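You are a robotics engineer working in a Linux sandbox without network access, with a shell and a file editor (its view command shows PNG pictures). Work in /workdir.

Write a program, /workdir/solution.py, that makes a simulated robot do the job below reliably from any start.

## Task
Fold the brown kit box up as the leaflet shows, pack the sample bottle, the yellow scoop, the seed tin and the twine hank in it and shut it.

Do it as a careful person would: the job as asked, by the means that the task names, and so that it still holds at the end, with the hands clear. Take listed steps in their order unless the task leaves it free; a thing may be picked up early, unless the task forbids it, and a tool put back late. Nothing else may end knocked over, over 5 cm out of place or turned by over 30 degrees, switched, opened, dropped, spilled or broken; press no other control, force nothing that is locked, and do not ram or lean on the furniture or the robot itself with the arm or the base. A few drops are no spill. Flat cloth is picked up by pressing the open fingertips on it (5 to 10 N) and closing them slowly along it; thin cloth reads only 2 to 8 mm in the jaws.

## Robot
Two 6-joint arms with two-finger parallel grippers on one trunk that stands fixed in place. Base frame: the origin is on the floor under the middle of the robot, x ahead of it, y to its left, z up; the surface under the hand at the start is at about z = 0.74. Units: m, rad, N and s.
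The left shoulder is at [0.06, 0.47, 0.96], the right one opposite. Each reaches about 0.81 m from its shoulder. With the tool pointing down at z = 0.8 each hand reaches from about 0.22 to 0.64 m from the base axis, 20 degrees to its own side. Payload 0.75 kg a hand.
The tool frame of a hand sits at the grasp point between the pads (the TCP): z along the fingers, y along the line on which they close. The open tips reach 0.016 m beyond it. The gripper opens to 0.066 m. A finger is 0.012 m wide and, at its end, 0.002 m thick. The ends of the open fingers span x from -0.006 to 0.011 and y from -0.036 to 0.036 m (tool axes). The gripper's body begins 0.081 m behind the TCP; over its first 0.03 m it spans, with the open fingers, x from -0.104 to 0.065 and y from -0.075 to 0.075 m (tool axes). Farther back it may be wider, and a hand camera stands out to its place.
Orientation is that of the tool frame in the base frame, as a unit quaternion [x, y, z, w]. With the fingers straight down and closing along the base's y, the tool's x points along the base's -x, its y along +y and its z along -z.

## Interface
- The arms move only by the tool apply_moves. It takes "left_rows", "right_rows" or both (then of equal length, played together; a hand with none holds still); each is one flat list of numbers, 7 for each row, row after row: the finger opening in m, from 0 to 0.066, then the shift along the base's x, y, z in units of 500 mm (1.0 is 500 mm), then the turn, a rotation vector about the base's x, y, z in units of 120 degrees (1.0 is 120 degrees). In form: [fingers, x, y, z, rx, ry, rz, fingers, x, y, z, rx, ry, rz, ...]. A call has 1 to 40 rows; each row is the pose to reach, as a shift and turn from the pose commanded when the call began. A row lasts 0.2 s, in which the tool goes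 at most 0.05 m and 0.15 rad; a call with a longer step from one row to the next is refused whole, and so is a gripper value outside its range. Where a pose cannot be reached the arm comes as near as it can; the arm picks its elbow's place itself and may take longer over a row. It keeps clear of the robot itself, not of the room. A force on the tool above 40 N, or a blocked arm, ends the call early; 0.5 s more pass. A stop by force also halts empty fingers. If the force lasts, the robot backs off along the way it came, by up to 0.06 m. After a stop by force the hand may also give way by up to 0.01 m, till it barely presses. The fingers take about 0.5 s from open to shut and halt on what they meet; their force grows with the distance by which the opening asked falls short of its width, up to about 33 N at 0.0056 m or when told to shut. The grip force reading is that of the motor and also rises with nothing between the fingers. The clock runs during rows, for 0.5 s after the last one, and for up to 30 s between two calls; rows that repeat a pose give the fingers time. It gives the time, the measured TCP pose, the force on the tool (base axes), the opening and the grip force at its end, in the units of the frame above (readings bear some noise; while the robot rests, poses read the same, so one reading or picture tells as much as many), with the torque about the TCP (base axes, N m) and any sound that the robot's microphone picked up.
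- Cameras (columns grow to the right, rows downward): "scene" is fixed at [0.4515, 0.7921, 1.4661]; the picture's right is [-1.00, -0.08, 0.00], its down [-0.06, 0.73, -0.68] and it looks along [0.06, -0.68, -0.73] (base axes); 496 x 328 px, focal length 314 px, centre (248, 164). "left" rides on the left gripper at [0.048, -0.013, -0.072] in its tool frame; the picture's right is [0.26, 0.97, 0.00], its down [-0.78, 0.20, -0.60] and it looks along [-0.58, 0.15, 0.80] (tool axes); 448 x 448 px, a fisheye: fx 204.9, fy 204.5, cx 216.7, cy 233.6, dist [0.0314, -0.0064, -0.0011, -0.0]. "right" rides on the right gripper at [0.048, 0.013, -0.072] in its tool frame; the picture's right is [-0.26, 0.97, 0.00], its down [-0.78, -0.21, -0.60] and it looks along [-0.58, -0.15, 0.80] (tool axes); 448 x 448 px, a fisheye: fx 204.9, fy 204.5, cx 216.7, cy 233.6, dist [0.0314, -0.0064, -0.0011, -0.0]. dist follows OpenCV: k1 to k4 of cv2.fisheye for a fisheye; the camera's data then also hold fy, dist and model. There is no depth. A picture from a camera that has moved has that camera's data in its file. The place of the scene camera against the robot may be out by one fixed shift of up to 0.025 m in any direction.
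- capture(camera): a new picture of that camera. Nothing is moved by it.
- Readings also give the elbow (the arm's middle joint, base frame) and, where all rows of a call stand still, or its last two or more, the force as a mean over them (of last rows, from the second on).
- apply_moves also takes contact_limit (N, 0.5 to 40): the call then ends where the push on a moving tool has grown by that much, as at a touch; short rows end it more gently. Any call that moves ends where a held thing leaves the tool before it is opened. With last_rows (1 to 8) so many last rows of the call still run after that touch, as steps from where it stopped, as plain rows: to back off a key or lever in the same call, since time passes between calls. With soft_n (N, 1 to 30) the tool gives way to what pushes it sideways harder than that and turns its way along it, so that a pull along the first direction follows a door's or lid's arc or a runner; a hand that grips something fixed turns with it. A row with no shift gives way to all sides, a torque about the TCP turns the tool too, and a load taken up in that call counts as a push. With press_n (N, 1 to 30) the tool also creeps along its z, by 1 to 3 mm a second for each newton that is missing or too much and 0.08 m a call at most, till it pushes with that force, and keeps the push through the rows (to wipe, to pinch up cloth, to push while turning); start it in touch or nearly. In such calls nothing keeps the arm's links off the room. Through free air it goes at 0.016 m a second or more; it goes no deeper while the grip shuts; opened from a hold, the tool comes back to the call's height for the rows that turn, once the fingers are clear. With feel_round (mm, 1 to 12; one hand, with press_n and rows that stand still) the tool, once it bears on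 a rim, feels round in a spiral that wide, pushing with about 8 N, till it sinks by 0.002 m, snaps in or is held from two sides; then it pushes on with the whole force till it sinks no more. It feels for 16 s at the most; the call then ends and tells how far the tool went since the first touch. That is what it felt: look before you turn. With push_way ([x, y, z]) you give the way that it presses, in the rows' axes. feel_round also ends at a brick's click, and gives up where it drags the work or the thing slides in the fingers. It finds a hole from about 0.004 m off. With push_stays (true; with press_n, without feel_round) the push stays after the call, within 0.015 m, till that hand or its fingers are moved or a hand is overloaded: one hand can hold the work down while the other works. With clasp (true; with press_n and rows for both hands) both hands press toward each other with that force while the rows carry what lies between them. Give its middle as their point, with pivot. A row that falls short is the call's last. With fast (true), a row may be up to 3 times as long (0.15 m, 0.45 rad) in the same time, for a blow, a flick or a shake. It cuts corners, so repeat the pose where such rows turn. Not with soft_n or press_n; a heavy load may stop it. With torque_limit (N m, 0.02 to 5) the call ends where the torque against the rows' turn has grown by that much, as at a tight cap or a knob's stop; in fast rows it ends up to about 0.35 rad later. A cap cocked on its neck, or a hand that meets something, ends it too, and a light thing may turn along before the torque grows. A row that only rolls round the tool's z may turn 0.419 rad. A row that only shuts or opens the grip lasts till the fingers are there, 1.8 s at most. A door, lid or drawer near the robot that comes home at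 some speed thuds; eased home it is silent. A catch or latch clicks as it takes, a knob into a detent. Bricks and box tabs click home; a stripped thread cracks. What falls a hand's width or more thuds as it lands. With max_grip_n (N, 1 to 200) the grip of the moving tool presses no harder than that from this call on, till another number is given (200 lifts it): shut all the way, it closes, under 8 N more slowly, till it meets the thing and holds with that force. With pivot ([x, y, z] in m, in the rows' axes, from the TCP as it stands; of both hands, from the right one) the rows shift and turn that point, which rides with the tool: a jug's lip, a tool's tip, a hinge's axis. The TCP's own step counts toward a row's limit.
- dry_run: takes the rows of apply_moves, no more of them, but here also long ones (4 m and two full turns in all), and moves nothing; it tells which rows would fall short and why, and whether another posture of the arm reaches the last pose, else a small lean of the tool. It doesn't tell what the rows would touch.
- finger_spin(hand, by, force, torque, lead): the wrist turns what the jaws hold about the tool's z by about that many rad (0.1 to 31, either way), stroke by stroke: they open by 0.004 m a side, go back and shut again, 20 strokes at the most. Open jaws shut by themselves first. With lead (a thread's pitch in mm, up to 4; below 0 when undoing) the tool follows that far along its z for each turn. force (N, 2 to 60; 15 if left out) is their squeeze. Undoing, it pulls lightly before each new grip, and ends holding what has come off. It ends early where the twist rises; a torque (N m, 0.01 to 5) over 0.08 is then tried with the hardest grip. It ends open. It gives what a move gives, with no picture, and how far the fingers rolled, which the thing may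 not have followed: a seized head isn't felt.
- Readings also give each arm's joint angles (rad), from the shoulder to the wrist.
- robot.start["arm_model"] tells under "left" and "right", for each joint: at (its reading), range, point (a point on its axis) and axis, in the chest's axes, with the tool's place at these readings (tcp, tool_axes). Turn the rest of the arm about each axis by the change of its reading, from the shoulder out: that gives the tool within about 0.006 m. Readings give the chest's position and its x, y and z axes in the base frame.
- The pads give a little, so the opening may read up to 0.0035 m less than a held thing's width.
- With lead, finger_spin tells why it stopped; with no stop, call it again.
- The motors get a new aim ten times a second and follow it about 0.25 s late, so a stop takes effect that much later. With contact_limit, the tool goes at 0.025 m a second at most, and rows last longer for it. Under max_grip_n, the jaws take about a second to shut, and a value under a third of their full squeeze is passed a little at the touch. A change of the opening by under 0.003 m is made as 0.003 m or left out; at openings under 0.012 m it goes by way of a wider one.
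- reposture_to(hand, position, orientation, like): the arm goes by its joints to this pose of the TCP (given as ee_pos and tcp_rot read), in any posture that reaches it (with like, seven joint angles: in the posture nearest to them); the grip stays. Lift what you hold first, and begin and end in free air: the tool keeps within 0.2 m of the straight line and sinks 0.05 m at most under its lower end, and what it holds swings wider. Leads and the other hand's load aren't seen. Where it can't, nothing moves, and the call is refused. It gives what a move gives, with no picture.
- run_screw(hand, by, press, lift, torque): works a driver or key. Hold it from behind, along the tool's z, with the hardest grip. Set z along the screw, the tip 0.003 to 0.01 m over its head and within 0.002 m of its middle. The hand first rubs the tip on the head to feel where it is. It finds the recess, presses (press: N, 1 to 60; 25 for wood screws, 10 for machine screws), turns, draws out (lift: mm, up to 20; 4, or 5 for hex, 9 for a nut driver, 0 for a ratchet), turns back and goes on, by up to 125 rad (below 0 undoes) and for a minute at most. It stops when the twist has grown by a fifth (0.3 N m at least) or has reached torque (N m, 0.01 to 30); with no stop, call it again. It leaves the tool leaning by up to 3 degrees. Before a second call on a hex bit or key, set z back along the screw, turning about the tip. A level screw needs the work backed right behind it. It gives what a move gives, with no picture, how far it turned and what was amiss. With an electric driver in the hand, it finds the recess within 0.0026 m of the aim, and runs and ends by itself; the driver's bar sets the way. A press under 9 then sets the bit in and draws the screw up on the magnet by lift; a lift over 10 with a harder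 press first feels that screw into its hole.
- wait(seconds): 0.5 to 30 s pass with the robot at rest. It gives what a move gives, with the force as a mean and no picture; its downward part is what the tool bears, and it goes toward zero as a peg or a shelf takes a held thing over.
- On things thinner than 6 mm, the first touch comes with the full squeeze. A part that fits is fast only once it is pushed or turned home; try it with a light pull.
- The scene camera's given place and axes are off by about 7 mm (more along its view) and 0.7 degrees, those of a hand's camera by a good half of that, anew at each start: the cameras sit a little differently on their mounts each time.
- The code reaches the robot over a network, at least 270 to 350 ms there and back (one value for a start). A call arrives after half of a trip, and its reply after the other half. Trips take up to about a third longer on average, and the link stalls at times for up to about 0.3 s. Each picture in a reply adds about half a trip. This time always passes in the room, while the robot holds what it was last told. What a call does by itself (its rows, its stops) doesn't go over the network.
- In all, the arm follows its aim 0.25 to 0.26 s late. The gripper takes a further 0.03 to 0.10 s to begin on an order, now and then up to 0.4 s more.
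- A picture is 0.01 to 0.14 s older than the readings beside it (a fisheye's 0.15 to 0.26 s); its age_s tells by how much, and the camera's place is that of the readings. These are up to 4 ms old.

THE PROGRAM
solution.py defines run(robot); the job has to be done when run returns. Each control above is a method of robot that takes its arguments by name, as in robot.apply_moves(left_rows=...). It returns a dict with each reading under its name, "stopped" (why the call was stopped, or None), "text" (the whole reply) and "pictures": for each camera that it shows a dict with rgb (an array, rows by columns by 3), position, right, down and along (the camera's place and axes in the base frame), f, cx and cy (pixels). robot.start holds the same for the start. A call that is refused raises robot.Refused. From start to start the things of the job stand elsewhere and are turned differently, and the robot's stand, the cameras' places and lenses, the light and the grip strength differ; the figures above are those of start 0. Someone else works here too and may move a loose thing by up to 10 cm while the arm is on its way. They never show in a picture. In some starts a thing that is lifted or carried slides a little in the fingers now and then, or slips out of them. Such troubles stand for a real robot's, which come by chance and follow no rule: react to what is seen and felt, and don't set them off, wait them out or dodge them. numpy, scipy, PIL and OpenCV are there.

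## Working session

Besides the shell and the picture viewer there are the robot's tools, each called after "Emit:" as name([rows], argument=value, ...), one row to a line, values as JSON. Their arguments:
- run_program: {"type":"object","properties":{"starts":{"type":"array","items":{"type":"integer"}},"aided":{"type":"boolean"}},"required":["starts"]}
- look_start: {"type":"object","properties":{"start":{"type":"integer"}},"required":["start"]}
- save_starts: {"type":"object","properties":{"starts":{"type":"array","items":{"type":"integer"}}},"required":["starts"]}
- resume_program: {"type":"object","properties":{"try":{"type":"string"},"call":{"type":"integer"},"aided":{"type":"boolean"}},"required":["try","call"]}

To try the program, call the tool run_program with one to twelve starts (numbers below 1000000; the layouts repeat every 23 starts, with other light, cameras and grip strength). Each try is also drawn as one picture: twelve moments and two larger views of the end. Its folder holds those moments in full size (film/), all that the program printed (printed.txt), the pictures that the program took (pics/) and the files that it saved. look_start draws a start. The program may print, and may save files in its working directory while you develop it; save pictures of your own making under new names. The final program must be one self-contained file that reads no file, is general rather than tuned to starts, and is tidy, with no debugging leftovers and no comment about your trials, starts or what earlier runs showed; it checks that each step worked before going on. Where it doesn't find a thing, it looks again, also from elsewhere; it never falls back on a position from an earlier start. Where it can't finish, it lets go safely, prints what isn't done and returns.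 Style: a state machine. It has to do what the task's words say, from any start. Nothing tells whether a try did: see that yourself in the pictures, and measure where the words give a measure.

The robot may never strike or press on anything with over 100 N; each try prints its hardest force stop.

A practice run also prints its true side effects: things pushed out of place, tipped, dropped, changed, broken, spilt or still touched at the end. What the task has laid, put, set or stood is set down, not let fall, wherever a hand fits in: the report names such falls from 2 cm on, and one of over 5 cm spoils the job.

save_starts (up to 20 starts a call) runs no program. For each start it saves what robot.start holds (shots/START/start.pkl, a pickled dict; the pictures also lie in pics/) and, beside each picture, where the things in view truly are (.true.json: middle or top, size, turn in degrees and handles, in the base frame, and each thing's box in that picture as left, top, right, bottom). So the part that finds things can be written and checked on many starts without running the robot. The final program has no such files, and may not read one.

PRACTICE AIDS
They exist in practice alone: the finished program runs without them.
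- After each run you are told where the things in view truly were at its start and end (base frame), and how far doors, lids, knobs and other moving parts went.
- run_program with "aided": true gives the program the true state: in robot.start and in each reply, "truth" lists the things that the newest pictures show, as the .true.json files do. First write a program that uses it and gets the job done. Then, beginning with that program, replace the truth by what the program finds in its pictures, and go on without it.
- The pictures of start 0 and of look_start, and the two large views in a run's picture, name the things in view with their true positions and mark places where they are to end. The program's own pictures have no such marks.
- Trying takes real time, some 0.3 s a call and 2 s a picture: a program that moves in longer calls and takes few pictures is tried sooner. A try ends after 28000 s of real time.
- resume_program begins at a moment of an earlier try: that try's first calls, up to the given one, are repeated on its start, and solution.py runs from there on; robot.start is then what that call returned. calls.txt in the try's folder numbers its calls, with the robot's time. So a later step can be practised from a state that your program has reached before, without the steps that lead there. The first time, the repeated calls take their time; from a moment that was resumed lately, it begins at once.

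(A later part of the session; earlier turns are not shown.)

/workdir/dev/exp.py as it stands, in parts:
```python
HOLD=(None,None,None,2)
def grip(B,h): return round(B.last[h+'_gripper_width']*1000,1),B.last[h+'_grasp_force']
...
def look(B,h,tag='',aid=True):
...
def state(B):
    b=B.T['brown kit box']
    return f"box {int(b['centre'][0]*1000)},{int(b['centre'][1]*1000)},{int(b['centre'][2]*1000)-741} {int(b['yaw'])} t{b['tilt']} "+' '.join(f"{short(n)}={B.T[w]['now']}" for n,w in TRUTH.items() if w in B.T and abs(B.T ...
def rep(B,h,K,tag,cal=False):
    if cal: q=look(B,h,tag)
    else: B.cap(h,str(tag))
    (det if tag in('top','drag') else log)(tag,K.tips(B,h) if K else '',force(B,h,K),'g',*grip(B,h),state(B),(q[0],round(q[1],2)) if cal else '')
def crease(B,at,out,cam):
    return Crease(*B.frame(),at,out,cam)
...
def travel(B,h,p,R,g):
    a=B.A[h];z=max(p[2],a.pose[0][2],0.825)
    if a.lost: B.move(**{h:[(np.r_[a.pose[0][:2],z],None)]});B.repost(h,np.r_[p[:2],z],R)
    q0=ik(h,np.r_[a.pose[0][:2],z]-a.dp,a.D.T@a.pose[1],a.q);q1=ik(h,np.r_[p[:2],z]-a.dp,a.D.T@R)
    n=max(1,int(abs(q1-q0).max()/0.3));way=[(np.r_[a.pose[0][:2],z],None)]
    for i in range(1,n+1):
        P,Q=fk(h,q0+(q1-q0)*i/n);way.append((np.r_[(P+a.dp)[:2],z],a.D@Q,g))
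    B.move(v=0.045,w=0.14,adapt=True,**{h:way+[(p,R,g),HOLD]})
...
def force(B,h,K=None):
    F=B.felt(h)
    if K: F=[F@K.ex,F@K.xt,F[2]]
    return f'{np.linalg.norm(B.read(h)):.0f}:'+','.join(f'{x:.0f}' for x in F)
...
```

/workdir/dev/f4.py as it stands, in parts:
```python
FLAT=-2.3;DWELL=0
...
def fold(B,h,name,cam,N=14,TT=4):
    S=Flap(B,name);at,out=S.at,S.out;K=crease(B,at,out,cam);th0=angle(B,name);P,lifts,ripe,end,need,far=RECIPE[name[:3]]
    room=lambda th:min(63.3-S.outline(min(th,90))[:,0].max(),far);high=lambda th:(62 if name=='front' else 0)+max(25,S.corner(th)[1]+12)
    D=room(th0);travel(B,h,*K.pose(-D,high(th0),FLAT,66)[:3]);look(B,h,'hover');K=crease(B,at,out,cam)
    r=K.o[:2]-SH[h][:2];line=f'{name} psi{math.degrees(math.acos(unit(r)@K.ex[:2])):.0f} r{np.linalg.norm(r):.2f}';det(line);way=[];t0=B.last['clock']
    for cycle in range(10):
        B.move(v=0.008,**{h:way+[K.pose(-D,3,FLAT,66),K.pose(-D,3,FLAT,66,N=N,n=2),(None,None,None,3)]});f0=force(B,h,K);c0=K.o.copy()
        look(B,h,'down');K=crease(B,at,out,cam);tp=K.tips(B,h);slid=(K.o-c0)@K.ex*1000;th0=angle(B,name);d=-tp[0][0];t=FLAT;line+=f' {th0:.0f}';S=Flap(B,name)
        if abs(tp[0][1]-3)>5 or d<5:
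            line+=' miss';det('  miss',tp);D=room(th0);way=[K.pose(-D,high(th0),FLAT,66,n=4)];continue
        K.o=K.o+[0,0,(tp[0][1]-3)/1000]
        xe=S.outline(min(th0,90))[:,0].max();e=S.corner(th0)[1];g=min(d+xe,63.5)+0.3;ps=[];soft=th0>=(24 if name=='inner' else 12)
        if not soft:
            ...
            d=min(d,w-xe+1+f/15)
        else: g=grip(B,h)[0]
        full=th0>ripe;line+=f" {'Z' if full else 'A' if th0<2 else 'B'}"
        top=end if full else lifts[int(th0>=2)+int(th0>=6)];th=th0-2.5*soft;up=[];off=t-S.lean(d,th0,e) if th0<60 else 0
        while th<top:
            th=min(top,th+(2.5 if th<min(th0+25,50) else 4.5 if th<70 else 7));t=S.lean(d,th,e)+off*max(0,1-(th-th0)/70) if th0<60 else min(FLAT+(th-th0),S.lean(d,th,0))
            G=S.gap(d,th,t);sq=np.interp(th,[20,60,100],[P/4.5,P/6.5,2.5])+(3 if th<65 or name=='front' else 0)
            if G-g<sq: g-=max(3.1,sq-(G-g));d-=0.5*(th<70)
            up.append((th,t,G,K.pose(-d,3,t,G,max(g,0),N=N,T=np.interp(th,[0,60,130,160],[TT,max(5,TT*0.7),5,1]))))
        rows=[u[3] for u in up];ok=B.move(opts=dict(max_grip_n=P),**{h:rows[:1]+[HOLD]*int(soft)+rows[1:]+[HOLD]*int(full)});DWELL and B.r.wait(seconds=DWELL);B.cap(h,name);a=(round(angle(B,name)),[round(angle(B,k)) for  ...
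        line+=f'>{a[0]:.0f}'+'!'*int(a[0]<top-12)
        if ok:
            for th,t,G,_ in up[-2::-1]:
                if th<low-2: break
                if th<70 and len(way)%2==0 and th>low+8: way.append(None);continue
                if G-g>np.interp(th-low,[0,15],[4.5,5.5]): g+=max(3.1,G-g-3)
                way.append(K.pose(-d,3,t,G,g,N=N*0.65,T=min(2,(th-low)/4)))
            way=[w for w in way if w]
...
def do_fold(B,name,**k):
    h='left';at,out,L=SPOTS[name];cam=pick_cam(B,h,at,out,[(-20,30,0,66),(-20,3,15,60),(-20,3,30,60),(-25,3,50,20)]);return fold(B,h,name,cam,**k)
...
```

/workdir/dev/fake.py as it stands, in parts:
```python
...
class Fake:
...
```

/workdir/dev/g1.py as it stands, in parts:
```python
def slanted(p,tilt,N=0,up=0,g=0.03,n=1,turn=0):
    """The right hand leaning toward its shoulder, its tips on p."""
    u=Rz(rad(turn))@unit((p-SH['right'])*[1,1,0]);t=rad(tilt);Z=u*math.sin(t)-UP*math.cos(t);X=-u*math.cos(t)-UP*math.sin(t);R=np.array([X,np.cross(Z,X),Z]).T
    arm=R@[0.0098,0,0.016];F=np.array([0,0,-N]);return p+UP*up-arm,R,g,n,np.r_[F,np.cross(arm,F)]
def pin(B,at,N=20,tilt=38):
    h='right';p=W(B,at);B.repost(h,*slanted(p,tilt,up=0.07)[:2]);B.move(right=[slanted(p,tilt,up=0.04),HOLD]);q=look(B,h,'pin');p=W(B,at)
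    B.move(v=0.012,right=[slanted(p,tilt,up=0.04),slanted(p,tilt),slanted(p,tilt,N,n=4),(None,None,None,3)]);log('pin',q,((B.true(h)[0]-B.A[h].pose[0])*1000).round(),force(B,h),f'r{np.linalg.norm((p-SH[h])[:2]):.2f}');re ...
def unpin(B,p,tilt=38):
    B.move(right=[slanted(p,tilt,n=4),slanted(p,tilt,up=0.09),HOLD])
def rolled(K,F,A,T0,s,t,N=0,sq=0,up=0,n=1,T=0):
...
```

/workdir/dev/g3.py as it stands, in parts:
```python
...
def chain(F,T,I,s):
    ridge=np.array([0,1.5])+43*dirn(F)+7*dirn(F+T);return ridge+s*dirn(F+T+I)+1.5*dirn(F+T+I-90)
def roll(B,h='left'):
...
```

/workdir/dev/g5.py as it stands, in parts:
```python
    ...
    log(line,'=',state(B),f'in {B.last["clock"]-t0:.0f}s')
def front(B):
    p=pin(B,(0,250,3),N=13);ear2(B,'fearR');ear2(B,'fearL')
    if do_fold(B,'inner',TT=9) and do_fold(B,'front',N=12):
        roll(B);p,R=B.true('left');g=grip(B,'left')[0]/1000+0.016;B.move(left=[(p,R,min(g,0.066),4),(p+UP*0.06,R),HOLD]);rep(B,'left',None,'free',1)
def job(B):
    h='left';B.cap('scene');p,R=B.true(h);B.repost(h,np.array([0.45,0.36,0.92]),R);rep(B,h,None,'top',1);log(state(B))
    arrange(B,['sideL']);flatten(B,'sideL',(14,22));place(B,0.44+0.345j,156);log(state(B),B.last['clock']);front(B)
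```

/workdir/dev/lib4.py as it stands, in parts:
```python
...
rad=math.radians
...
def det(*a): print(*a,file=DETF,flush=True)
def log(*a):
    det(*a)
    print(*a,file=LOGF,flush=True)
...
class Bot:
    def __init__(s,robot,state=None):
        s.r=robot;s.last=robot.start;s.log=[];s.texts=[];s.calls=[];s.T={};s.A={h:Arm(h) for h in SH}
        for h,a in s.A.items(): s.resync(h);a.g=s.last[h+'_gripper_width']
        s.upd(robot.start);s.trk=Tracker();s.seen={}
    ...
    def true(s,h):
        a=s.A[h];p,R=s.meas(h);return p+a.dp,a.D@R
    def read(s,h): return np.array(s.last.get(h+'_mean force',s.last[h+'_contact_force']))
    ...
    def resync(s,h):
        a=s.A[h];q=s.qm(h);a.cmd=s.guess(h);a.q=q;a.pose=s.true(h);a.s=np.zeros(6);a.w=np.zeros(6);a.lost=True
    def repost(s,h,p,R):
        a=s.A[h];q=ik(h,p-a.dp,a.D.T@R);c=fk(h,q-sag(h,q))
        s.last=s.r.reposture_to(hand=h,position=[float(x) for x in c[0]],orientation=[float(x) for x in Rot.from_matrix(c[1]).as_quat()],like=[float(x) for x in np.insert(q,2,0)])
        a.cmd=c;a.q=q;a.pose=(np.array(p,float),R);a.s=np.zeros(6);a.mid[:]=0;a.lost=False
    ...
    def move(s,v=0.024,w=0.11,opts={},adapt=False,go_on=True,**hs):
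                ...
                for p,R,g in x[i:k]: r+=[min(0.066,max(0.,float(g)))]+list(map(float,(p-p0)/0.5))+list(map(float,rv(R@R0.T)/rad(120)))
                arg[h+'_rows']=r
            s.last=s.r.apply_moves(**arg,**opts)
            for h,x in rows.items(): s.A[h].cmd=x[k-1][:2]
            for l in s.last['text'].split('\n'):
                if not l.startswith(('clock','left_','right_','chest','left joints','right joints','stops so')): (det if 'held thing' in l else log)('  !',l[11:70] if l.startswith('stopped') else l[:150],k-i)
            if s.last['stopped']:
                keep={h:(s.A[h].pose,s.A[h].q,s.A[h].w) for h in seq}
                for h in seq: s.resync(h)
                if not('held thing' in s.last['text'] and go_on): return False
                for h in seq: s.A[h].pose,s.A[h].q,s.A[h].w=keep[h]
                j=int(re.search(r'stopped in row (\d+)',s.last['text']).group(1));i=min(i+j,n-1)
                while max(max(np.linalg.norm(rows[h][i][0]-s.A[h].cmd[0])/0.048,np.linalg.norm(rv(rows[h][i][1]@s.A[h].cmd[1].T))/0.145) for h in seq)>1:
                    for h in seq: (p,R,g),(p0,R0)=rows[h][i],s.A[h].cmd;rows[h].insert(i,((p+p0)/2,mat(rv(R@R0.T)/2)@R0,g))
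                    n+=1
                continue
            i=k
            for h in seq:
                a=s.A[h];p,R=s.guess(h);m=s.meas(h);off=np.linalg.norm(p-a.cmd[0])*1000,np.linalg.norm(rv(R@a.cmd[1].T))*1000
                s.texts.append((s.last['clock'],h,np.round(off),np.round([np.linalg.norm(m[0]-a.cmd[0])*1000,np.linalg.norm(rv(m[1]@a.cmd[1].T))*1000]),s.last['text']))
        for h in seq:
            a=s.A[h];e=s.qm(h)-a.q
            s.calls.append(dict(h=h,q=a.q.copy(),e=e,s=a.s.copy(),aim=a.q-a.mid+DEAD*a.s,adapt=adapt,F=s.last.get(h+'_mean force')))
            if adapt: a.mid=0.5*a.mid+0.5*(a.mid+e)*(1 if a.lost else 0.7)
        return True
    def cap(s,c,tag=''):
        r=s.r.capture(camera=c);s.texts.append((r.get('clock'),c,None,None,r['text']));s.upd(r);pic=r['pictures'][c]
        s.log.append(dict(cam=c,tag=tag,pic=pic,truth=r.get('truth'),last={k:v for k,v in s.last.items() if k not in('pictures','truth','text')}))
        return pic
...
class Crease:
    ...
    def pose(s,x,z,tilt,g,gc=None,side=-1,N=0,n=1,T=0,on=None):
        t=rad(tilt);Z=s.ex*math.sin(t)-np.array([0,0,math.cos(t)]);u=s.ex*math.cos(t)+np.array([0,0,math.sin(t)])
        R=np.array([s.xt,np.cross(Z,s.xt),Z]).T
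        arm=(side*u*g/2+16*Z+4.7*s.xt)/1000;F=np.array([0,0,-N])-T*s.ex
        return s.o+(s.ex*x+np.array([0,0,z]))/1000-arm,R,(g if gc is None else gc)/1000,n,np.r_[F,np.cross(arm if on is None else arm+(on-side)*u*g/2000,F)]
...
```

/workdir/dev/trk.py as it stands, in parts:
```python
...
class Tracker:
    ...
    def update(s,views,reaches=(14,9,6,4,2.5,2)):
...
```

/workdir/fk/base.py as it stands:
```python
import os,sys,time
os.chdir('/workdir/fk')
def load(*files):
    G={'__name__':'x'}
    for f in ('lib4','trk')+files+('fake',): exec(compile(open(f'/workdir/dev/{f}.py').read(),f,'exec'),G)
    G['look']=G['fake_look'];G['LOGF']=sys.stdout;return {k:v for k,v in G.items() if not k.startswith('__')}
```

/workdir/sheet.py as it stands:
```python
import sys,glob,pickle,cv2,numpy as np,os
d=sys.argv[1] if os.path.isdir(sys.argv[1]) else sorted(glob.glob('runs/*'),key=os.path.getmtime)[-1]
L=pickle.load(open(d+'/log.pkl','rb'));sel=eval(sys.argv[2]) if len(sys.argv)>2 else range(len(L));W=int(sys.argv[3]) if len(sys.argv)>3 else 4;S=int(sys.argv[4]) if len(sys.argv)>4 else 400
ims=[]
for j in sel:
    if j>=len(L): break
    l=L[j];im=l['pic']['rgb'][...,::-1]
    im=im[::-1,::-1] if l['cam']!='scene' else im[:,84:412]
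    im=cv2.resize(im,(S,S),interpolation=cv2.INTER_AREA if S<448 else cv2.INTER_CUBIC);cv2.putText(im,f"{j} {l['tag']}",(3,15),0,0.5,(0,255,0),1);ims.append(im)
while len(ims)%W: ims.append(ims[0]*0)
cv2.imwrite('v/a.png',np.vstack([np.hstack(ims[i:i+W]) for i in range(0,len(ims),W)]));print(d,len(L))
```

```bash
cd /workdir
python - <<'EOF'
s=open('dev/lib4.py').read()
s=s.replace("""                for h in seq: s.resync(h)
                if not('held thing' in s.last['text'] and go_on): return False
""","""                for h in seq: s.resync(h)
                if not('held thing' in s.last['text'] and go_on):
                    det(s.last['text'].split('\\n')[0:2],[l for l in s.last['text'].split('\\n') if 'stopped' in l or 'contact' in l])
                    if s.pinned and 'right' not in seq:
                        s.resync('right');w=s.pinned;s.pinned=None;s.move(right=[w[:3]+(3,w[4]),(None,None,None,2)]);s.pinned=w;det('repinned',s.read('right'))
                    return False
""").replace("s.r=robot;s.last=robot.start;","s.r=robot;s.pinned=None;s.last=robot.start;")
open('dev/lib4.py','w').write(s)
s=open('dev/g1.py').read()
s=s.replace("(None,None,None,3)]);log('pin'","(None,None,None,3)]);B.pinned=slanted(p,tilt,N);log('pin'").replace("    B.move(right=[slanted(p,tilt,n=4)","    B.pinned=None;B.move(right=[slanted(p,tilt,n=4)")
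open('dev/g1.py','w').write(s)
s=open('dev/f4.py').read()
old=s[s.index("            up.append((th,t,G,K.pose"):s.index("DWELL and")]
new="""            up.append((th,t,G,(-d,3,t,G,max(g,0),-1,N,1,np.interp(th,[0,60,130,160],[TT,max(5,TT*0.7),5,1]))))
        ok=True;cuts=[0]+[i for i in range(1,len(up)-2) if int(up[i][1]/17)>int(up[i-1][1]/17) and up[i][0]>45 and full]+[len(up)]
        for i,j in zip(cuts,cuts[1:]):
            rows=[K.pose(*u[3]) for u in up[i:j]];ok=B.move(opts=dict(max_grip_n=P),**{h:rows[:1]+[HOLD]*int(soft and i==0)+rows[1:]+[HOLD]*int(full and j==len(up))})
            if not ok: break
            e=B.true(h)[0]+B.true(h)[1]@[0.0047,0,0.016]-B.A[h].pose[0]-B.A[h].pose[1]@[0.0047,0,0.016];K.o=K.o+np.clip(e,-0.004,0.004)*0.8;det('     seg',round(up[j-1][0]),(np.array([e@K.ex,e@K.xt,e[2]])*1000).round(1),force(B,h,K),grip(B,h))
        """
s=s.replace(old,new)
open('dev/f4.py','w').write(s)
s=open('dev/g5.py').read()
s=s[:s.index('def front')]+'''def front(B):
    if do_fold(B,'inner',TT=9,N=13) and do_fold(B,'front',N=13,TT=9):
        roll(B);p,R=B.true('left');g=grip(B,'left')[0]/1000+0.016;B.move(left=[(p,R,min(g,0.066),4),(p+UP*0.06,R),HOLD]);rep(B,'left',None,'free',1)
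def job(B):
    h='left';B.cap('scene');p,R=B.true(h);B.repost(h,np.array([0.45,0.36,0.92]),R);rep(B,h,None,'top',1);log(state(B))
    pin(B,(0,250,3),N=13);front(B)
'''
open('dev/g5.py','w').write(s)
EOF
sed -i "s/^RECIPE=.*/RECIPE={'sid':(12,(28,45,58),19,140,72,26),'win':(12,(28,45,58),5,164,86,38),'fla':(17,(28,45,58),5,168,88,40),'inn':(14,(40,60,70),19,170,80,42),'fro':(16,(40,50,60),12,88,33,26)}/" dev/f4.py
cat > fk/t5.py <<'EOF'
from base import *
globals().update(load('exp','f4','g1','g3','g4','g5'));G=do_fold.__globals__;G['DETF']=open('det.txt','w')
R=Fake(c=(0.44,0.343),yaw=156,sets={'side':83,'side+':4,'fear':85,'bear':-20},k=dict(inner=1.2));B=Bot(R);B.said={};job(B);print(R.clicked,R.d.time)
EOF
cd fk; python t5.py | cut -c1-170; grep '^  ' det.txt | head -30; cd ..; awk '$2>255 && $2<275' runs/047_start17/calls.txt
```

```text
box 440,343,0 155 t0 
pin (200, 0.9) [-0. -0. -0.] 12:-0,-1,13 r0.65
inner psi70 r0.43 0 A>33 8 B>61 24 Z>131! 66 Z>158 = 84 in 56s
front psi76 r0.41 -8 miss -5 miss -6 A>0! -6 A>0! -6 A>0! -6 A>0! -6 A>0! -6 A>0! -6 A>0! -6 A>0! = -4 in 130s
False 199.400000000224
     seg 40 [ 3.5  0.4 -0.4] 19:10,-1,11 (52.7, 5.7)
  0.2 I[-16.6, 2.9] s0 11:1,-0,13 [6.8, 13.3] -> 40 33 [24, 85, 85] (52.7, 5.7) 19:10,-1,11 [-12.0, 4.2] 26 
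     seg 70 [4.6 0.2 0. ] 19:10,-1,12 (48.8, 2.3)
  7.9 I[-17.5, 2.9] s0 11:0,-1,13 [6.9] -> 70 61 [53, 85, 85] (48.8, 2.3) 19:10,-1,12 [-12.8, 4.3] 41 
     seg 54 [ 0.9 -0.2 -0.2] 18:8,-0,12 (51.1, 0.2)
     seg 78 [2.1 0.2 0.1] 18:7,-0,12 (45.5, 2.2)
     seg 170 [ 0.8 -5.4 11.1] 20:1,3,21 (8.6, 6.9)
  24.0 I[-20.3, 2.9] s0 11:0,-1,13 [] -> 170 131 [122, 85, 85] (8.6, 6.9) 20:1,3,21 [-16.7, 12.2] 49 
     seg 80 [-3.3  0.  -0.2] 16:4,1,13 (57.1, 0.0)
     seg 101 [-1.3 -0.  -0.3] 18:5,1,13 (50.9, 0.0)
     seg 170 [5.8 0.4 1.2] 10:4,-1,13 (15.2, 2.1)
  66.5 I[-41.7, 2.9] s0 11:0,-1,13 [] -> 170 158 [150, 89, 88] (15.2, 2.1) 10:4,-1,13 [-38.3, 3.9] 46 
  miss [[20.9, 8.9], [86.9, 9.8]]
  miss [[-13.6, 8.5], [52.1, 6.5]]
     seg 40 [-14.3   0.3  -6.6] 19:-0,0,10 (39.8, 0.0)
  -5.6 I[-11.1, 7.6] s0 16:-1,4,17 [0.9, 1.2, 1.4, 1.6] -> 40 0 [31, 87, 87] (39.8, 0.0) 19:-0,0,10 [-6.7, 2.9] 43 
     seg 40 [-14.4  -0.4  -6.7] 19:-0,-0,10 (37.5, 0.0)
  -5.7 I[-8.8, 7.4] s0 14:1,1,16 [0.9, 1.2, 1.4, 1.6] -> 40 0 [30, 87, 87] (37.5, 0.0) 19:-0,-0,10 [-4.4, 3.2] 45 
     seg 40 [-14.2  -0.6  -6.5] 19:-0,-0,10 (37.0, 0.0)
  -5.5 I[-8.2, 7.2] s0 14:1,1,16 [0.9, 1.2, 1.5, 1.7] -> 40 0 [30, 87, 86] (37.0, 0.0) 19:-0,-0,10 [-3.7, 3.4] 45 
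     seg 40 [-14.2  -0.5  -6.5] 19:-0,-0,10 (37.1, 0.0)
  -5.5 I[-8.3, 7.2] s0 14:1,1,16 [0.9, 1.2, 1.5, 1.7] -> 40 0 [30, 86, 86] (37.1, 0.0) 19:-0,-0,10 [-3.8, 3.4] 45 
     seg 40 [-14.2  -0.5  -6.5] 19:-0,-0,10 (37.1, 0.0)
  -5.5 I[-8.3, 7.2] s0 14:1,1,16 [0.9, 1.2, 1.5, 1.7] -> 40 0 [30, 86, 86] (37.1, 0.0) 19:-0,-0,10 [-3.8, 3.4] 45 
     seg 40 [-14.3  -0.6  -6.5] 19:-0,-0,10 (37.0, 0.0)
  -5.5 I[-8.2, 7.2] s0 14:1,1,16 [0.9, 1.2, 1.5, 1.7] -> 40 0 [29, 86, 86] (37.0, 0.0) 19:-0,-0,10 [-3.8, 3.4] 45 
     seg 40 [-14.3  -0.6  -6.5] 19:-0,-0,10 (37.1, 0.0)
  -5.5 I[-8.3, 7.2] s0 14:1,1,16 [0.9, 1.2, 1.5, 1.7] -> 40 0 [29, 86, 86] (37.1, 0.0) 19:-0,-0,10 [-3.9, 3.4] 45 
     seg 40 [-14.2  -0.6  -6.5] 19:-0,-0,10 (37.0, 0.0)
  -5.5 I[-8.2, 7.2] s0 14:1,1,16 [0.9, 1.2, 1.5, 1.7] -> 40 0 [29, 86, 86] (37.0, 0.0) 19:-0,-0,10 [-3.7, 3.4] 45 
121 257.9 s apply_moves
122 262.8 s apply_moves
123 264.7 s apply_moves
124 265.0 s capture
125 269.9 s apply_moves
126 270.2 s capture
127 273.2 s apply_moves
128 273.6 s capture
```

```bash
cd /workdir; python - <<'EOF'
s=open('dev/f4.py').read()
s=s.replace("""    D=room(th0);travel(B,h,*K.pose(-D,high(th0),FLAT,66)[:3]);look(B,h,'hover');K=crease(B,at,out,cam)
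""","""    D=room(th0);D0=min(D,60-max(chain(th0,*S.rest,39.5)[0],0)) if name=='front' else D;travel(B,h,*K.pose(-D0,high(th0),FLAT,66)[:3]);look(B,h,'hover');K=crease(B,at,out,cam)
    if D0<D: B.move(v=0.012,**{h:[K.pose(-D0,high(th0),FLAT,66),K.pose(-D0,9+43*math.sin(rad(th0))/2,FLAT,66),K.pose(-D,8,FLAT,66,T=2,n=4)]})
""").replace("'inn':(14,(40,60,70),19,170,80,42)","'inn':(14,(40,60,70),19,145,58,42)")
open('dev/f4.py','w').write(s)
EOF
cd fk; python t5.py | cut -c1-170; sed -i 's/inner=1.2/inner=0.85/' t5.py;  python t5.py | cut -c1-170
```

```text
box 440,343,0 155 t0 
pin (200, 0.9) [-0. -0. -0.] 12:-0,-1,13 r0.65
inner psi70 r0.43 0 A>33 8 B>61 24 Z>118! = 59 in 39s
front psi76 r0.41 1 A>39 17 Z>80 = 42 in 27s
roll box 438,340,0 156 t0 fro=41.2 top=59.1 siR=83.1 feR=87.8 beR=-20.0 siL=75.3 feL=89.7 beL=-19.3
up H7 V2 [[-61.3, 36.7], [4.7, 36.9]] 16:8,1,3 g 66.0 0.0 box 437,340,0 156 t0 fro=85.2 top=57.3 feR=90.8 siL=75.7 feL=98.0 beL=-19.4 
  H8 V3 [[-62.9, 36.8], [3.1, 36.8]] 16:8,1,4 g 66.0 0.0 box 437,339,0 156 t0 fro=87.0 top=57.1 siR=83.2 feR=93.1 siL=75.9 feL=100.6 
tilt H8 V3 [[-38.0, 85.6], [4.5, 35.2]] 12:9,-1,2 g 66.0 0.0 box 437,339,0 156 t0 fro=83.7 top=56.9 feR=90.0 siL=76.0 feL=95.3 beL=-19.5 
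  H9 V2 [[-38.6, 86.4], [3.7, 35.7]] 11:11,-2,1 g 66.0 0.0 box 437,339,1 156 t0 fro=84.6 top=56.8 feR=89.9 siL=76.6 feL=96.1 beL=-19.6 
over H9 V2 [[-25.3, 67.2], [0.7, 36.0]] 12:8,-0,2 g 40.6 1.9 box 437,339,1 156 t1 fro=89.2 top=56.5 siR=83.5 feR=95.8 siL=78.8 feL=101.2 beL=-19.5 
90 H6 V6 [[-40.3, 50.4], [0.1, 36.6]] 17:5,1,6 g 42.7 0.0 box 437,339,0 156 t0 fro=90.5 top=78.3 inn=5.7 siR=87.4 feR=100.2 siL=86.1 feL=111.2 beL=-19.6 
  H5 V6 [[-40.6, 50.4], [0.3, 36.5]] 15:3,1,6 g 43.2 0.5 box 437,339,0 156 t0 fro=90.3 top=79.2 inn=5.0 siR=87.7 feR=99.9 siL=86.3 feL=110.9 
115 H4 V10 [[-38.6, 41.1], [0.3, 37.3]] 16:2,3,15 g 39.0 6.6 box 437,339,0 156 t0 fro=90.2 top=89.5 inn=9.1 siR=90.7 feR=99.2 siL=91.5 feL=110.3 beL=-19.7 
  H2 V12 [[-38.1, 41.0], [0.3, 37.3]] 15:0,4,17 g 38.6 5.4 box 437,339,0 156 t0 fro=90.1 top=89.9 inn=9.0 siR=90.8 feR=98.8 feL=108.4 
140 H3 V12 [[-32.3, 35.9], [0.6, 35.9]] 29:-0,5,24 g 32.9 20.9 box 437,339,0 156 t0 fro=89.3 top=84.2 inn=31.2 siR=89.2 feR=92.7 feL=100.7 
  H2 V16 [[-26.8, 27.1], [0.9, 27.2]] 22:1,4,17 g 27.7 4.0 box 437,339,0 156 t0 fro=89.0 top=96.1 inn=38.3 siR=90.2 feR=89.7 siL=91.1 feL=89.7 beL=-19.8 
160 H3 V14 [[-17.3, 20.9], [0.9, 20.7]] 24:2,2,16 g 18.2 11.7 box 437,339,0 156 t0 fro=88.5 top=95.6 inn=64.9 siR=90.3 siL=91.0 
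  H3 V15 [[-17.2, 20.3], [0.8, 20.1]] 24:2,0,17 g 18.0 11.2 box 437,339,0 156 t0 top=95.7 inn=65.6 
180 H3 V13 [[-8.6, 15.8], [0.1, 16.1]] 22:2,-1,17 g 8.8 27.3 box 437,339,0 156 t0 fro=90.2 top=91.0 inn=90.6 siR=90.4 feR=89.9 siL=90.0 feL=89.9 
  H1 V15 [[-8.6, 15.1], [0.2, 15.4]] 22:0,1,17 g 8.8 27.3 box 437,339,0 156 t0 inn=90.7 siR=90.3 
free  8:0,-0,0 g 24.8 0.0 box 437,339,0 156 t0 fro=90.0 top=89.9 inn=90.0 siR=90.0 feR=89.8 feL=89.8 beL=-19.9 (200, 0.9)
True 107.89999999992993
box 440,343,0 155 t0 
pin (200, 0.9) [-0. -0. -0.] 12:-0,-1,13 r0.65
inner psi70 r0.43 0 A>36 9 B>67 27 Z>127! = 65 in 39s
front psi75 r0.41 0 A>41 18 Z>77 = 40 in 26s
roll box 437,340,0 156 t0 fro=39.6 inn=65.1 siR=83.1 feR=87.4 beR=-20.0 siL=74.1 feL=85.0 beL=-18.8
up H7 V2 [[-62.8, 38.0], [3.2, 38.1]] 15:7,1,4 g 66.0 0.0 box 437,339,0 156 t0 fro=87.1 inn=64.5 feR=89.3 siL=75.1 feL=88.9 
  H7 V4 [[-63.0, 37.9], [3.0, 38.0]] 15:7,1,5 g 66.0 0.0 box 437,339,0 156 t0 inn=64.4 beL=-18.9 
tilt H7 V4 [[-37.4, 84.4], [5.3, 34.1]] 11:8,-1,1 g 66.0 0.0 box 437,339,0 156 t0 fro=82.3 inn=64.0 feR=89.2 siL=75.5 feL=88.8 beL=-19.2 
  H9 V2 [[-38.9, 85.7], [3.4, 35.0]] 10:11,-2,0 g 66.0 0.0 box 437,339,1 156 t0 fro=85.1 inn=63.9 feR=89.1 siL=76.2 
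over H9 V2 [[-25.6, 66.8], [0.3, 35.5]] 12:8,-0,2 g 40.6 1.8 box 436,339,1 156 t1 fro=89.6 inn=63.7 siR=83.0 feR=90.1 siL=76.9 feL=90.1 
90 H6 V6 [[-36.3, 50.6], [0.3, 33.4]] 19:5,-1,3 g 40.4 1.4 box 436,339,0 156 t0 fro=90.4 top=5.1 inn=88.3 feR=90.6 feL=91.0 beL=-19.3 
  H5 V4 [[-36.4, 50.8], [0.4, 33.5]] 17:3,-0,2 g 40.6 2.0 box 436,339,0 156 t0 fro=90.0 inn=88.4 feR=90.1 siL=77.0 feL=90.4 beL=-19.4 
115 H4 V8 [[-33.7, 40.6], [0.2, 33.6]] 14:2,2,10 g 34.6 1.9 box 436,339,0 156 t0 fro=90.3 top=7.8 inn=103.6 feR=90.6 siL=79.6 feL=90.8 
  H2 V9 [[-33.0, 40.2], [0.8, 33.4]] 12:0,3,9 g 34.4 1.5 box 436,339,0 156 t0 fro=89.3 top=7.9 inn=104.8 feR=90.1 siL=80.1 feL=89.6 beL=-19.5 
140 H3 V9 [[-26.9, 33.2], [0.4, 31.5]] 14:1,5,16 g 27.4 8.8 box 436,339,0 156 t0 fro=89.8 top=10.2 inn=119.0 siR=83.4 feR=89.9 siL=82.4 feL=89.7 
  H2 V12 [[-26.3, 32.7], [0.5, 31.0]] 14:-1,8,18 g 26.9 7.0 box 436,339,0 156 t0 fro=89.6 inn=120.4 siR=83.7 feR=89.7 siL=83.2 beL=-19.6 
160 H3 V10 [[-19.2, 27.3], [0.3, 27.1]] 24:0,6,19 g 19.5 16.3 box 437,339,0 156 t0 fro=89.9 top=23.2 inn=127.8 siR=85.8 siL=85.5 
  H1 V14 [[-16.6, 22.9], [0.4, 22.7]] 22:-0,6,17 g 17.0 8.0 box 437,339,0 156 t0 fro=89.8 top=34.1 inn=126.1 siR=87.1 siL=86.9 
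180 H1 V12 [[-8.4, 17.1], [0.1, 17.4]] 20:-1,5,16 g 8.5 26.2 box 437,339,0 156 t0 fro=90.4 top=53.2 inn=126.4 siR=88.8 feR=90.0 siL=88.6 feL=90.0 beL=-19.7 
  H-0 V14 [[-8.4, 16.3], [0.1, 16.6]] 22:-2,5,17 g 8.5 26.3 box 437,339,0 156 t0 top=53.9 inn=125.8 siR=88.9 feR=89.9 siL=88.8 feL=89.9 
free  10:-1,-4,-1 g 26.2 5.5 box 436,337,27 156 t9 fro=79.6 top=33.8 inn=94.3 bac=1.2 lid=1.9 fla=5.4 siR=88.7 feR=89.0 siL=88.3 feL=88.8 beL=-19.8 (200, 0.9)
False 106.59999999993296
```

```bash
cd /workdir; bash mk.sh dev/lib4.py dev/trk.py dev/exp.py dev/f4.py dev/g1.py dev/g3.py dev/g4.py dev/g5.py; sed -i 's/^def job(B):\n    h=.left.;B.cap/&/' solution.py; tail -4 solution.py
```

```text
        roll(B);p,R=B.true('left');g=grip(B,'left')[0]/1000+0.016;B.move(left=[(p,R,min(g,0.066),4),(p+UP*0.06,R),HOLD]);rep(B,'left',None,'free',1)
def job(B):
    h='left';B.cap('scene');p,R=B.true(h);B.repost(h,np.array([0.45,0.36,0.92]),R);rep(B,h,None,'top',1);log(state(B))
    pin(B,(0,250,3),N=13);front(B)
```

Emit:
resume_program(try="047_start17", call=128, aided=true)

```text
start 17: the program ran to its end; ended at 426 s after 94 calls; force stops 2, the hardest at 51 N; side effects: kit flap is still touched; picture: runs/048_start17/film.png
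truly, at the start (base frame, m): brown kit box middle [0.467, 0.322, 0.741], turned 29.0 degrees; sample bottle middle [0.611, -0.046, 0.759], turned -109.0 degrees; brown kit box inside top [0.466, 0.323, 0.743], turned 29.0 degrees; yellow scoop middle [0.576, -0.147, 0.759], turned -109.0 degrees; seed tin middle [0.534, -0.011, 0.759], turned -109.0 degrees; twine hank middle [0.498, -0.115, 0.759], turned -109.0 degrees; brown kit box left front ear middle [0.403, 0.183, 0.741], turned to -0.0 degrees (shut 90.0, open 0.0); brown kit box left side middle [0.359, 0.262, 0.741], turned to 0.0 degrees (shut 90.0, open 0.0); brown kit box front wall middle [0.51, 0.245, 0.741], turned to -0.0 degrees (shut 90.0, open 0.0); brown kit box wall top middle [0.522, 0.223, 0.741], turned to -0.0 degrees (shut 90.0, open 0.0); brown kit box inner wall middle [0.534, 0.202, 0.741], turned to -0.0 degrees (shut 90.0, open 0.0); brown kit box left back ear middle [0.317, 0.338, 0.741], turned to 0.0 degrees (shut 90.0, open 0.0); brown kit box back wall middle [0.424, 0.399, 0.741], turned to -0.0 degrees (shut 90.0, open 0.0); brown kit box left lid wing middle [0.283, 0.418, 0.741], turned to 0.0 degrees (shut 90.0, open 0.0); brown kit box right front ear middle [0.618, 0.303, 0.741], turned to -0.0 degrees (shut 90.0, open 0.0); brown kit box right side middle [0.574, 0.382, 0.741], turned to 0.0 degrees (shut 90.0, open 0.0)
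truly, at the end (base frame, m): brown kit box middle [0.448, 0.331, 0.742], turned 153.0 degrees; sample bottle middle [0.611, -0.046, 0.759], turned -109.0 degrees; brown kit box inside top [0.447, 0.33, 0.743], turned 153.0 degrees; yellow scoop middle [0.576, -0.147, 0.759], turned -109.0 degrees; seed tin middle [0.534, -0.011, 0.759], turned -109.0 degrees; twine hank middle [0.498, -0.115, 0.759], turned -109.0 degrees; brown kit box lid flap middle [0.335, 0.108, 0.741], turned to 0.0 degrees (shut 90.0, open 0.0); brown kit box inner wall middle [0.479, 0.393, 0.788], turned to 34.3 degrees (shut 90.0, open 0.0); brown kit box wall top middle [0.489, 0.412, 0.778], turned to 73.8 degrees (shut 90.0, open 0.0); brown kit box front wall middle [0.484, 0.402, 0.759], turned to 51.8 degrees (shut 90.0, open 0.0); brown kit box lid middle [0.371, 0.178, 0.742], turned to -0.3 degrees (shut 90.0, open 0.0); brown kit box left front ear middle [0.546, 0.355, 0.766], turned to 85.4 degrees (shut 90.0, open 0.0); brown kit box right front ear middle [0.411, 0.422, 0.763], turned to 87.4 degrees (shut 90.0, open 0.0); brown kit box left side middle [0.54, 0.284, 0.763], turned to 84.4 degrees (shut 90.0, open 0.0); brown kit box right side middle [0.357, 0.377, 0.763], turned to 90.3 degrees (shut 90.0, open 0.0); brown kit box right lid wing middle [0.269, 0.227, 0.742], turned to 0.3 degrees (shut 90.0, open 0.0)
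truly, parts that move: brown kit box left front ear turns from 90 (shut) to 0 (open) degrees: -0 at the start, -20.7 to 157.7 on the way, 85.4 at the end; brown kit box left side turns from 90 (shut) to 0 (open) degrees: 0 at the start, 0 to 144.2 on the way, 84.4 at the end; brown kit box front wall turns from 90 (shut) to 0 (open) degrees: -0 at the start, -0 to 90.7 on the way, 51.8 at the end; brown kit box wall top turns from 90 (shut) to 0 (open) degrees: -0 at the start, -0 to 132.7 on the way, 73.8 at the end; brown kit box inner wall turns from 90 (shut) to 0 (open) degrees: -0 at the start, -0 to 62.2 on the way, 34.3 at the end; brown kit box left back ear turns from 90 (shut) to 0 (open) degrees: 0 at the start, -21 to 0 on the way, -8.5 at the end; brown kit box back wall turns from 90 (shut) to 0 (open) degrees: -0 at the start, -1.5 to 5 on the way, 0 at the end; brown kit box left lid wing turns from 90 (shut) to 0 (open) degrees: 0 at the start, 0 to 0.1 on the way, 0.1 at the end
```

```bash
cd /workdir; cat runs/048_start17/out.txt | cut -c1-170;  grep -v '^top\|^mount' runs/048_start17/det.txt | grep '^  \|^\[\|^repin' | grep -v '^  H' | cut -c1-330
```

```text
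box 443,339,1 155 t1 
pin (161, 0.8797814207650273) [-0. -1. -3.] 17:1,-2,19 r0.64
  ! row 11 (left hand): the force on the tool passed its limit  13
inner psi70 r0.43 0 A>38 7 B>62 22 Z>140 = 78 in 55s
front psi74 r0.42 0 A>43 14 Z>83 = 42 in 34s
roll box 444,333,1 154 t0 fro=42.2 top=73.5 inn=4.5 siR=87.9 feR=85.2 beR=-26.0 siL=83.9 feL=85.4 beL=-8.5
up H7 V2 [[-66.5, 31.9], [-0.6, 31.7]] 19:7,-2,0 g 65.9 0.3 box 444,333,2 154 t1 fro=90.7 top=68.6 bac=1.0 siR=87.4 feR=92.7 siL=84.2 feL=99.7 
  H5 V0 [[-67.0, 34.2], [-1.1, 33.9]] 18:6,-2,3 g 65.9 0.4 box 444,333,3 154 t2 bac=1.7 feR=92.6 
tilt H5 V0 [[-41.0, 84.0], [1.5, 33.6]] 16:5,4,1 g 65.9 0.2 box 446,332,5 154 t4 bac=4.1 
  H4 V-1 [[-40.3, 86.2], [1.4, 35.2]] 5:8,-7,-1 g 65.9 0.1 box 446,332,7 154 t5 fro=90.1 bac=4.3 feR=91.8 feL=98.7 
over H4 V-1 [[-25.6, 70.1], [-0.1, 39.2]] 13:4,-0,2 g 40.0 0.8 box 446,331,13 154 t9 fro=88.8 top=68.4 lid=3.6 siR=87.6 feR=89.6 siL=85.0 feL=95.4 
90 H1 V3 [[-37.5, 44.0], [4.0, 32.0]] 19:2,-2,-0 g 43.2 0.4 box 446,332,1 154 t0 fro=89.3 top=89.0 inn=5.9 siR=89.0 feR=89.8 siL=89.1 feL=96.5 
  H-0 V0 [[-36.8, 45.5], [4.7, 33.5]] 10:-3,8,-2 g 43.2 0.3 box 446,332,1 154 t1 fro=88.3 top=89.1 feR=89.5 siL=88.9 feL=95.0 
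115 H-1 V4 [[-34.0, 34.6], [3.2, 32.7]] 13:-1,1,7 g 37.3 0.5 box 446,332,0 154 t0 fro=87.3 top=98.4 inn=16.4 siR=90.3 feR=89.6 siL=90.2 feL=90.2 
  H-1 V4 [[-34.0, 34.6], [3.3, 32.7]] 10:-3,4,6 g 37.3 0.7 box 446,332,0 154 t0 top=98.5 feR=89.4 siL=90.3 feL=90.1 
140 H-0 V4 [[-26.4, 23.9], [1.4, 25.2]] 13:-1,-1,7 g 27.8 1.8 box 446,332,0 154 t0 fro=88.4 top=98.3 inn=55.9 siR=90.4 feR=89.6 feL=89.7 
  H-1 V4 [[-25.6, 20.0], [1.1, 21.4]] 9:-2,-3,2 g 26.7 4.7 box 446,332,0 154 t0 fro=88.3 top=98.0 inn=49.7 feR=89.5 feL=89.5 
160 H-0 V2 [[-19.0, 19.8], [0.7, 20.5]] 24:-2,7,12 g 19.7 17.7 box 446,332,0 154 t0 fro=88.5 top=97.6 inn=59.9 
  H-1 V3 [[-18.8, 19.7], [0.9, 20.4]] 24:-3,4,14 g 19.7 17.3 box 446,332,0 154 t0 top=97.5 inn=60.2 
180 H-1 V1 [[-18.2, 20.0], [1.0, 20.5]] 33:-8,9,20 g 19.2 31.2 box 448,331,0 153 t0 top=96.6 inn=61.4 
  H-1 V5 [[-17.9, 19.9], [1.0, 20.4]] 36:-9,9,23 g 18.9 30.4 box 448,331,0 153 t0 top=96.0 inn=62.2 
free  9:-1,-0,-0 g 34.6 0.0 box 448,331,1 153 t0 fro=51.8 top=73.8 inn=34.3 siR=90.3 feR=87.4 siL=84.4 feL=85.4 (102, 0.96)
     seg 40 [-6.9 -1.1 -2. ] 27:6,4,23 (52.7, 10.2)
  0.2 I[-15.0, 2.0] s-0 19:-1,2,21 [6.7, 8.8, 18.1] -> 40 38 [23, 85, 82] (52.7, 10.2) 27:6,4,23 [-15.2, 4.1] 25 
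     seg 70 [-5.7  1.9 -6.2] 27:5,-0,18 (44.8, 5.1)
  6.7 I[-15.1, 1.7] s-0 19:-0,-1,21 [3.5, 0.7, 8.1] -> 70 62 [46, 85, 82] (44.8, 5.1) 27:5,-0,18 [-9.4, 1.8] 46 
     seg 51 [-5.4 -0.2 -0.7] 21:6,-1,21 (51.6, 3.0)
     seg 74 [-4.9  1.3 -3.3] 27:5,2,23 (47.0, 0.1)
  ! row 11 (left hand): the force on the tool passed its limit  13
['clock: 335.6', 'left_ee_pos: [0.476, 0.4023, 0.7511]'] ['left_contact_force: [3.4, -3.3, 2.2]', 'right_contact_force: [-0.1, -2.0, 3.2]', 'stopped in row 11 (left hand): the force on the tool passed its limit at 40 N (the readings are from after the stop); the commanded pose is now the measured one']
repinned [ 4.2 10.9  9.8]
  21.7 I[-19.3, 2.3] s-0 19:-4,6,20 [6.1] -> 145 140 [132, 85, 85] (11.1, 1.2) 5:-1,-3,4 [-20.4, 0.1] 49 STOP
     seg 40 [-10.7  -0.8  -4.4] 26:4,1,22 (48.1, 5.9)
  0.0 I[-18.9, 3.0] s-1 22:-6,5,23 [0.0, 7.7, 12.3, 12.3] -> 40 43 [92, 85, 85] (48.1, 5.9) 26:4,1,22 [-14.7, 3.3] 30 
     seg 66 [-7.4  1.8 -4.9] 32:6,2,24 (46.2, 9.1)
     seg 88 [ 0.3  2.2 -4.4] 24:8,4,21 (40.2, 10.4)
  13.5 I[-20.4, 2.5] s-0 21:-2,4,22 [] -> 88 83 [73, 89, 90] (40.2, 10.4) 24:8,4,21 [-16.1, 4.0] 50 
```

```bash
cd /workdir; python - <<'EOF'
import pickle,numpy as np
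L=pickle.load(open('runs/048_start17/log.pkl','rb'));print(len(L),[l['tag'] for l in L[-14:]])
for l in (L[-2],L[-4],L[-6]):
  T={t['name'].replace('brown kit box ',''):t for t in l['truth']};b=T['brown kit box'];y=np.radians(b['yaw']);R=np.array([[np.cos(y),np.sin(y),0],[-np.sin(y),np.cos(y),0],[0,0,1]])
  for n in ('inner wall','wall top','front wall'):
    t=T.get(n)
    if t: print(n,(R@(np.array(t['centre'])-b['centre'])*1000).round(1),{k:v for k,v in t.items() if k not in('name','centre','box')})
EOF
python sheet.py runs/048_start17 "[-6,-4,-2]" 3 448
```

```text
37 ['tilt H5 V0', '  H4 V-1', 'over H4 V-1', '90 H1 V3', '  H-0 V0', '115 H-1 V4', '  H-1 V4', '140 H-0 V4', '  H-1 V4', '160 H-0 V2', '  H-1 V3', '180 H-1 V1', '  H-1 V5', 'free']
inner wall [  0.8 -52.3  24. ] {'handles': [[0.469, 0.373, 0.752]], 'moves': 'turns', 'axis': [0.89, -0.45, 0.0], 'pivot': [0.475, 0.385, 0.784], 'now': 62.2, 'shut_open': [90.0, 0.0]}
wall top [  0. -64.  43.] {'moves': 'turns', 'axis': [0.89, -0.45, 0.0], 'pivot': [0.478, 0.391, 0.784], 'now': 96.0, 'shut_open': [90.0, 0.0]}
front wall [  0.5 -67.1  22. ] {'moves': 'turns', 'axis': [0.89, -0.45, 0.0], 'pivot': [0.478, 0.39, 0.741], 'now': 88.5, 'shut_open': [90.0, 0.0]}
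inner wall [ -0.5 -51.4  23. ] {'handles': [[0.467, 0.374, 0.752]], 'moves': 'turns', 'axis': [0.9, -0.45, 0.0], 'pivot': [0.473, 0.386, 0.784], 'now': 60.2, 'shut_open': [90.0, 0.0]}
wall top [ -1.1 -63.9  43. ] {'moves': 'turns', 'axis': [0.9, -0.45, 0.0], 'pivot': [0.476, 0.392, 0.784], 'now': 97.5, 'shut_open': [90.0, 0.0]}
front wall [ -0.7 -67.1  22. ] {'moves': 'turns', 'axis': [0.9, -0.45, 0.0], 'pivot': [0.476, 0.391, 0.741], 'now': 88.5, 'shut_open': [90.0, 0.0]}
inner wall [  0.4 -48.8  25. ] {'handles': [[0.464, 0.369, 0.755]], 'moves': 'turns', 'axis': [0.9, -0.44, 0.0], 'pivot': [0.473, 0.387, 0.784], 'now': 49.7, 'shut_open': [90.0, 0.0]}
wall top [  0.3 -64.4  43. ] {'moves': 'turns', 'axis': [0.9, -0.44, 0.0], 'pivot': [0.476, 0.393, 0.784], 'now': 98.0, 'shut_open': [90.0, 0.0]}
front wall [  0.2 -66.6  22. ] {'moves': 'turns', 'axis': [0.9, -0.44, 0.0], 'pivot': [0.475, 0.392, 0.741], 'now': 88.3, 'shut_open': [90.0, 0.0]}
runs/048_start17 37
```

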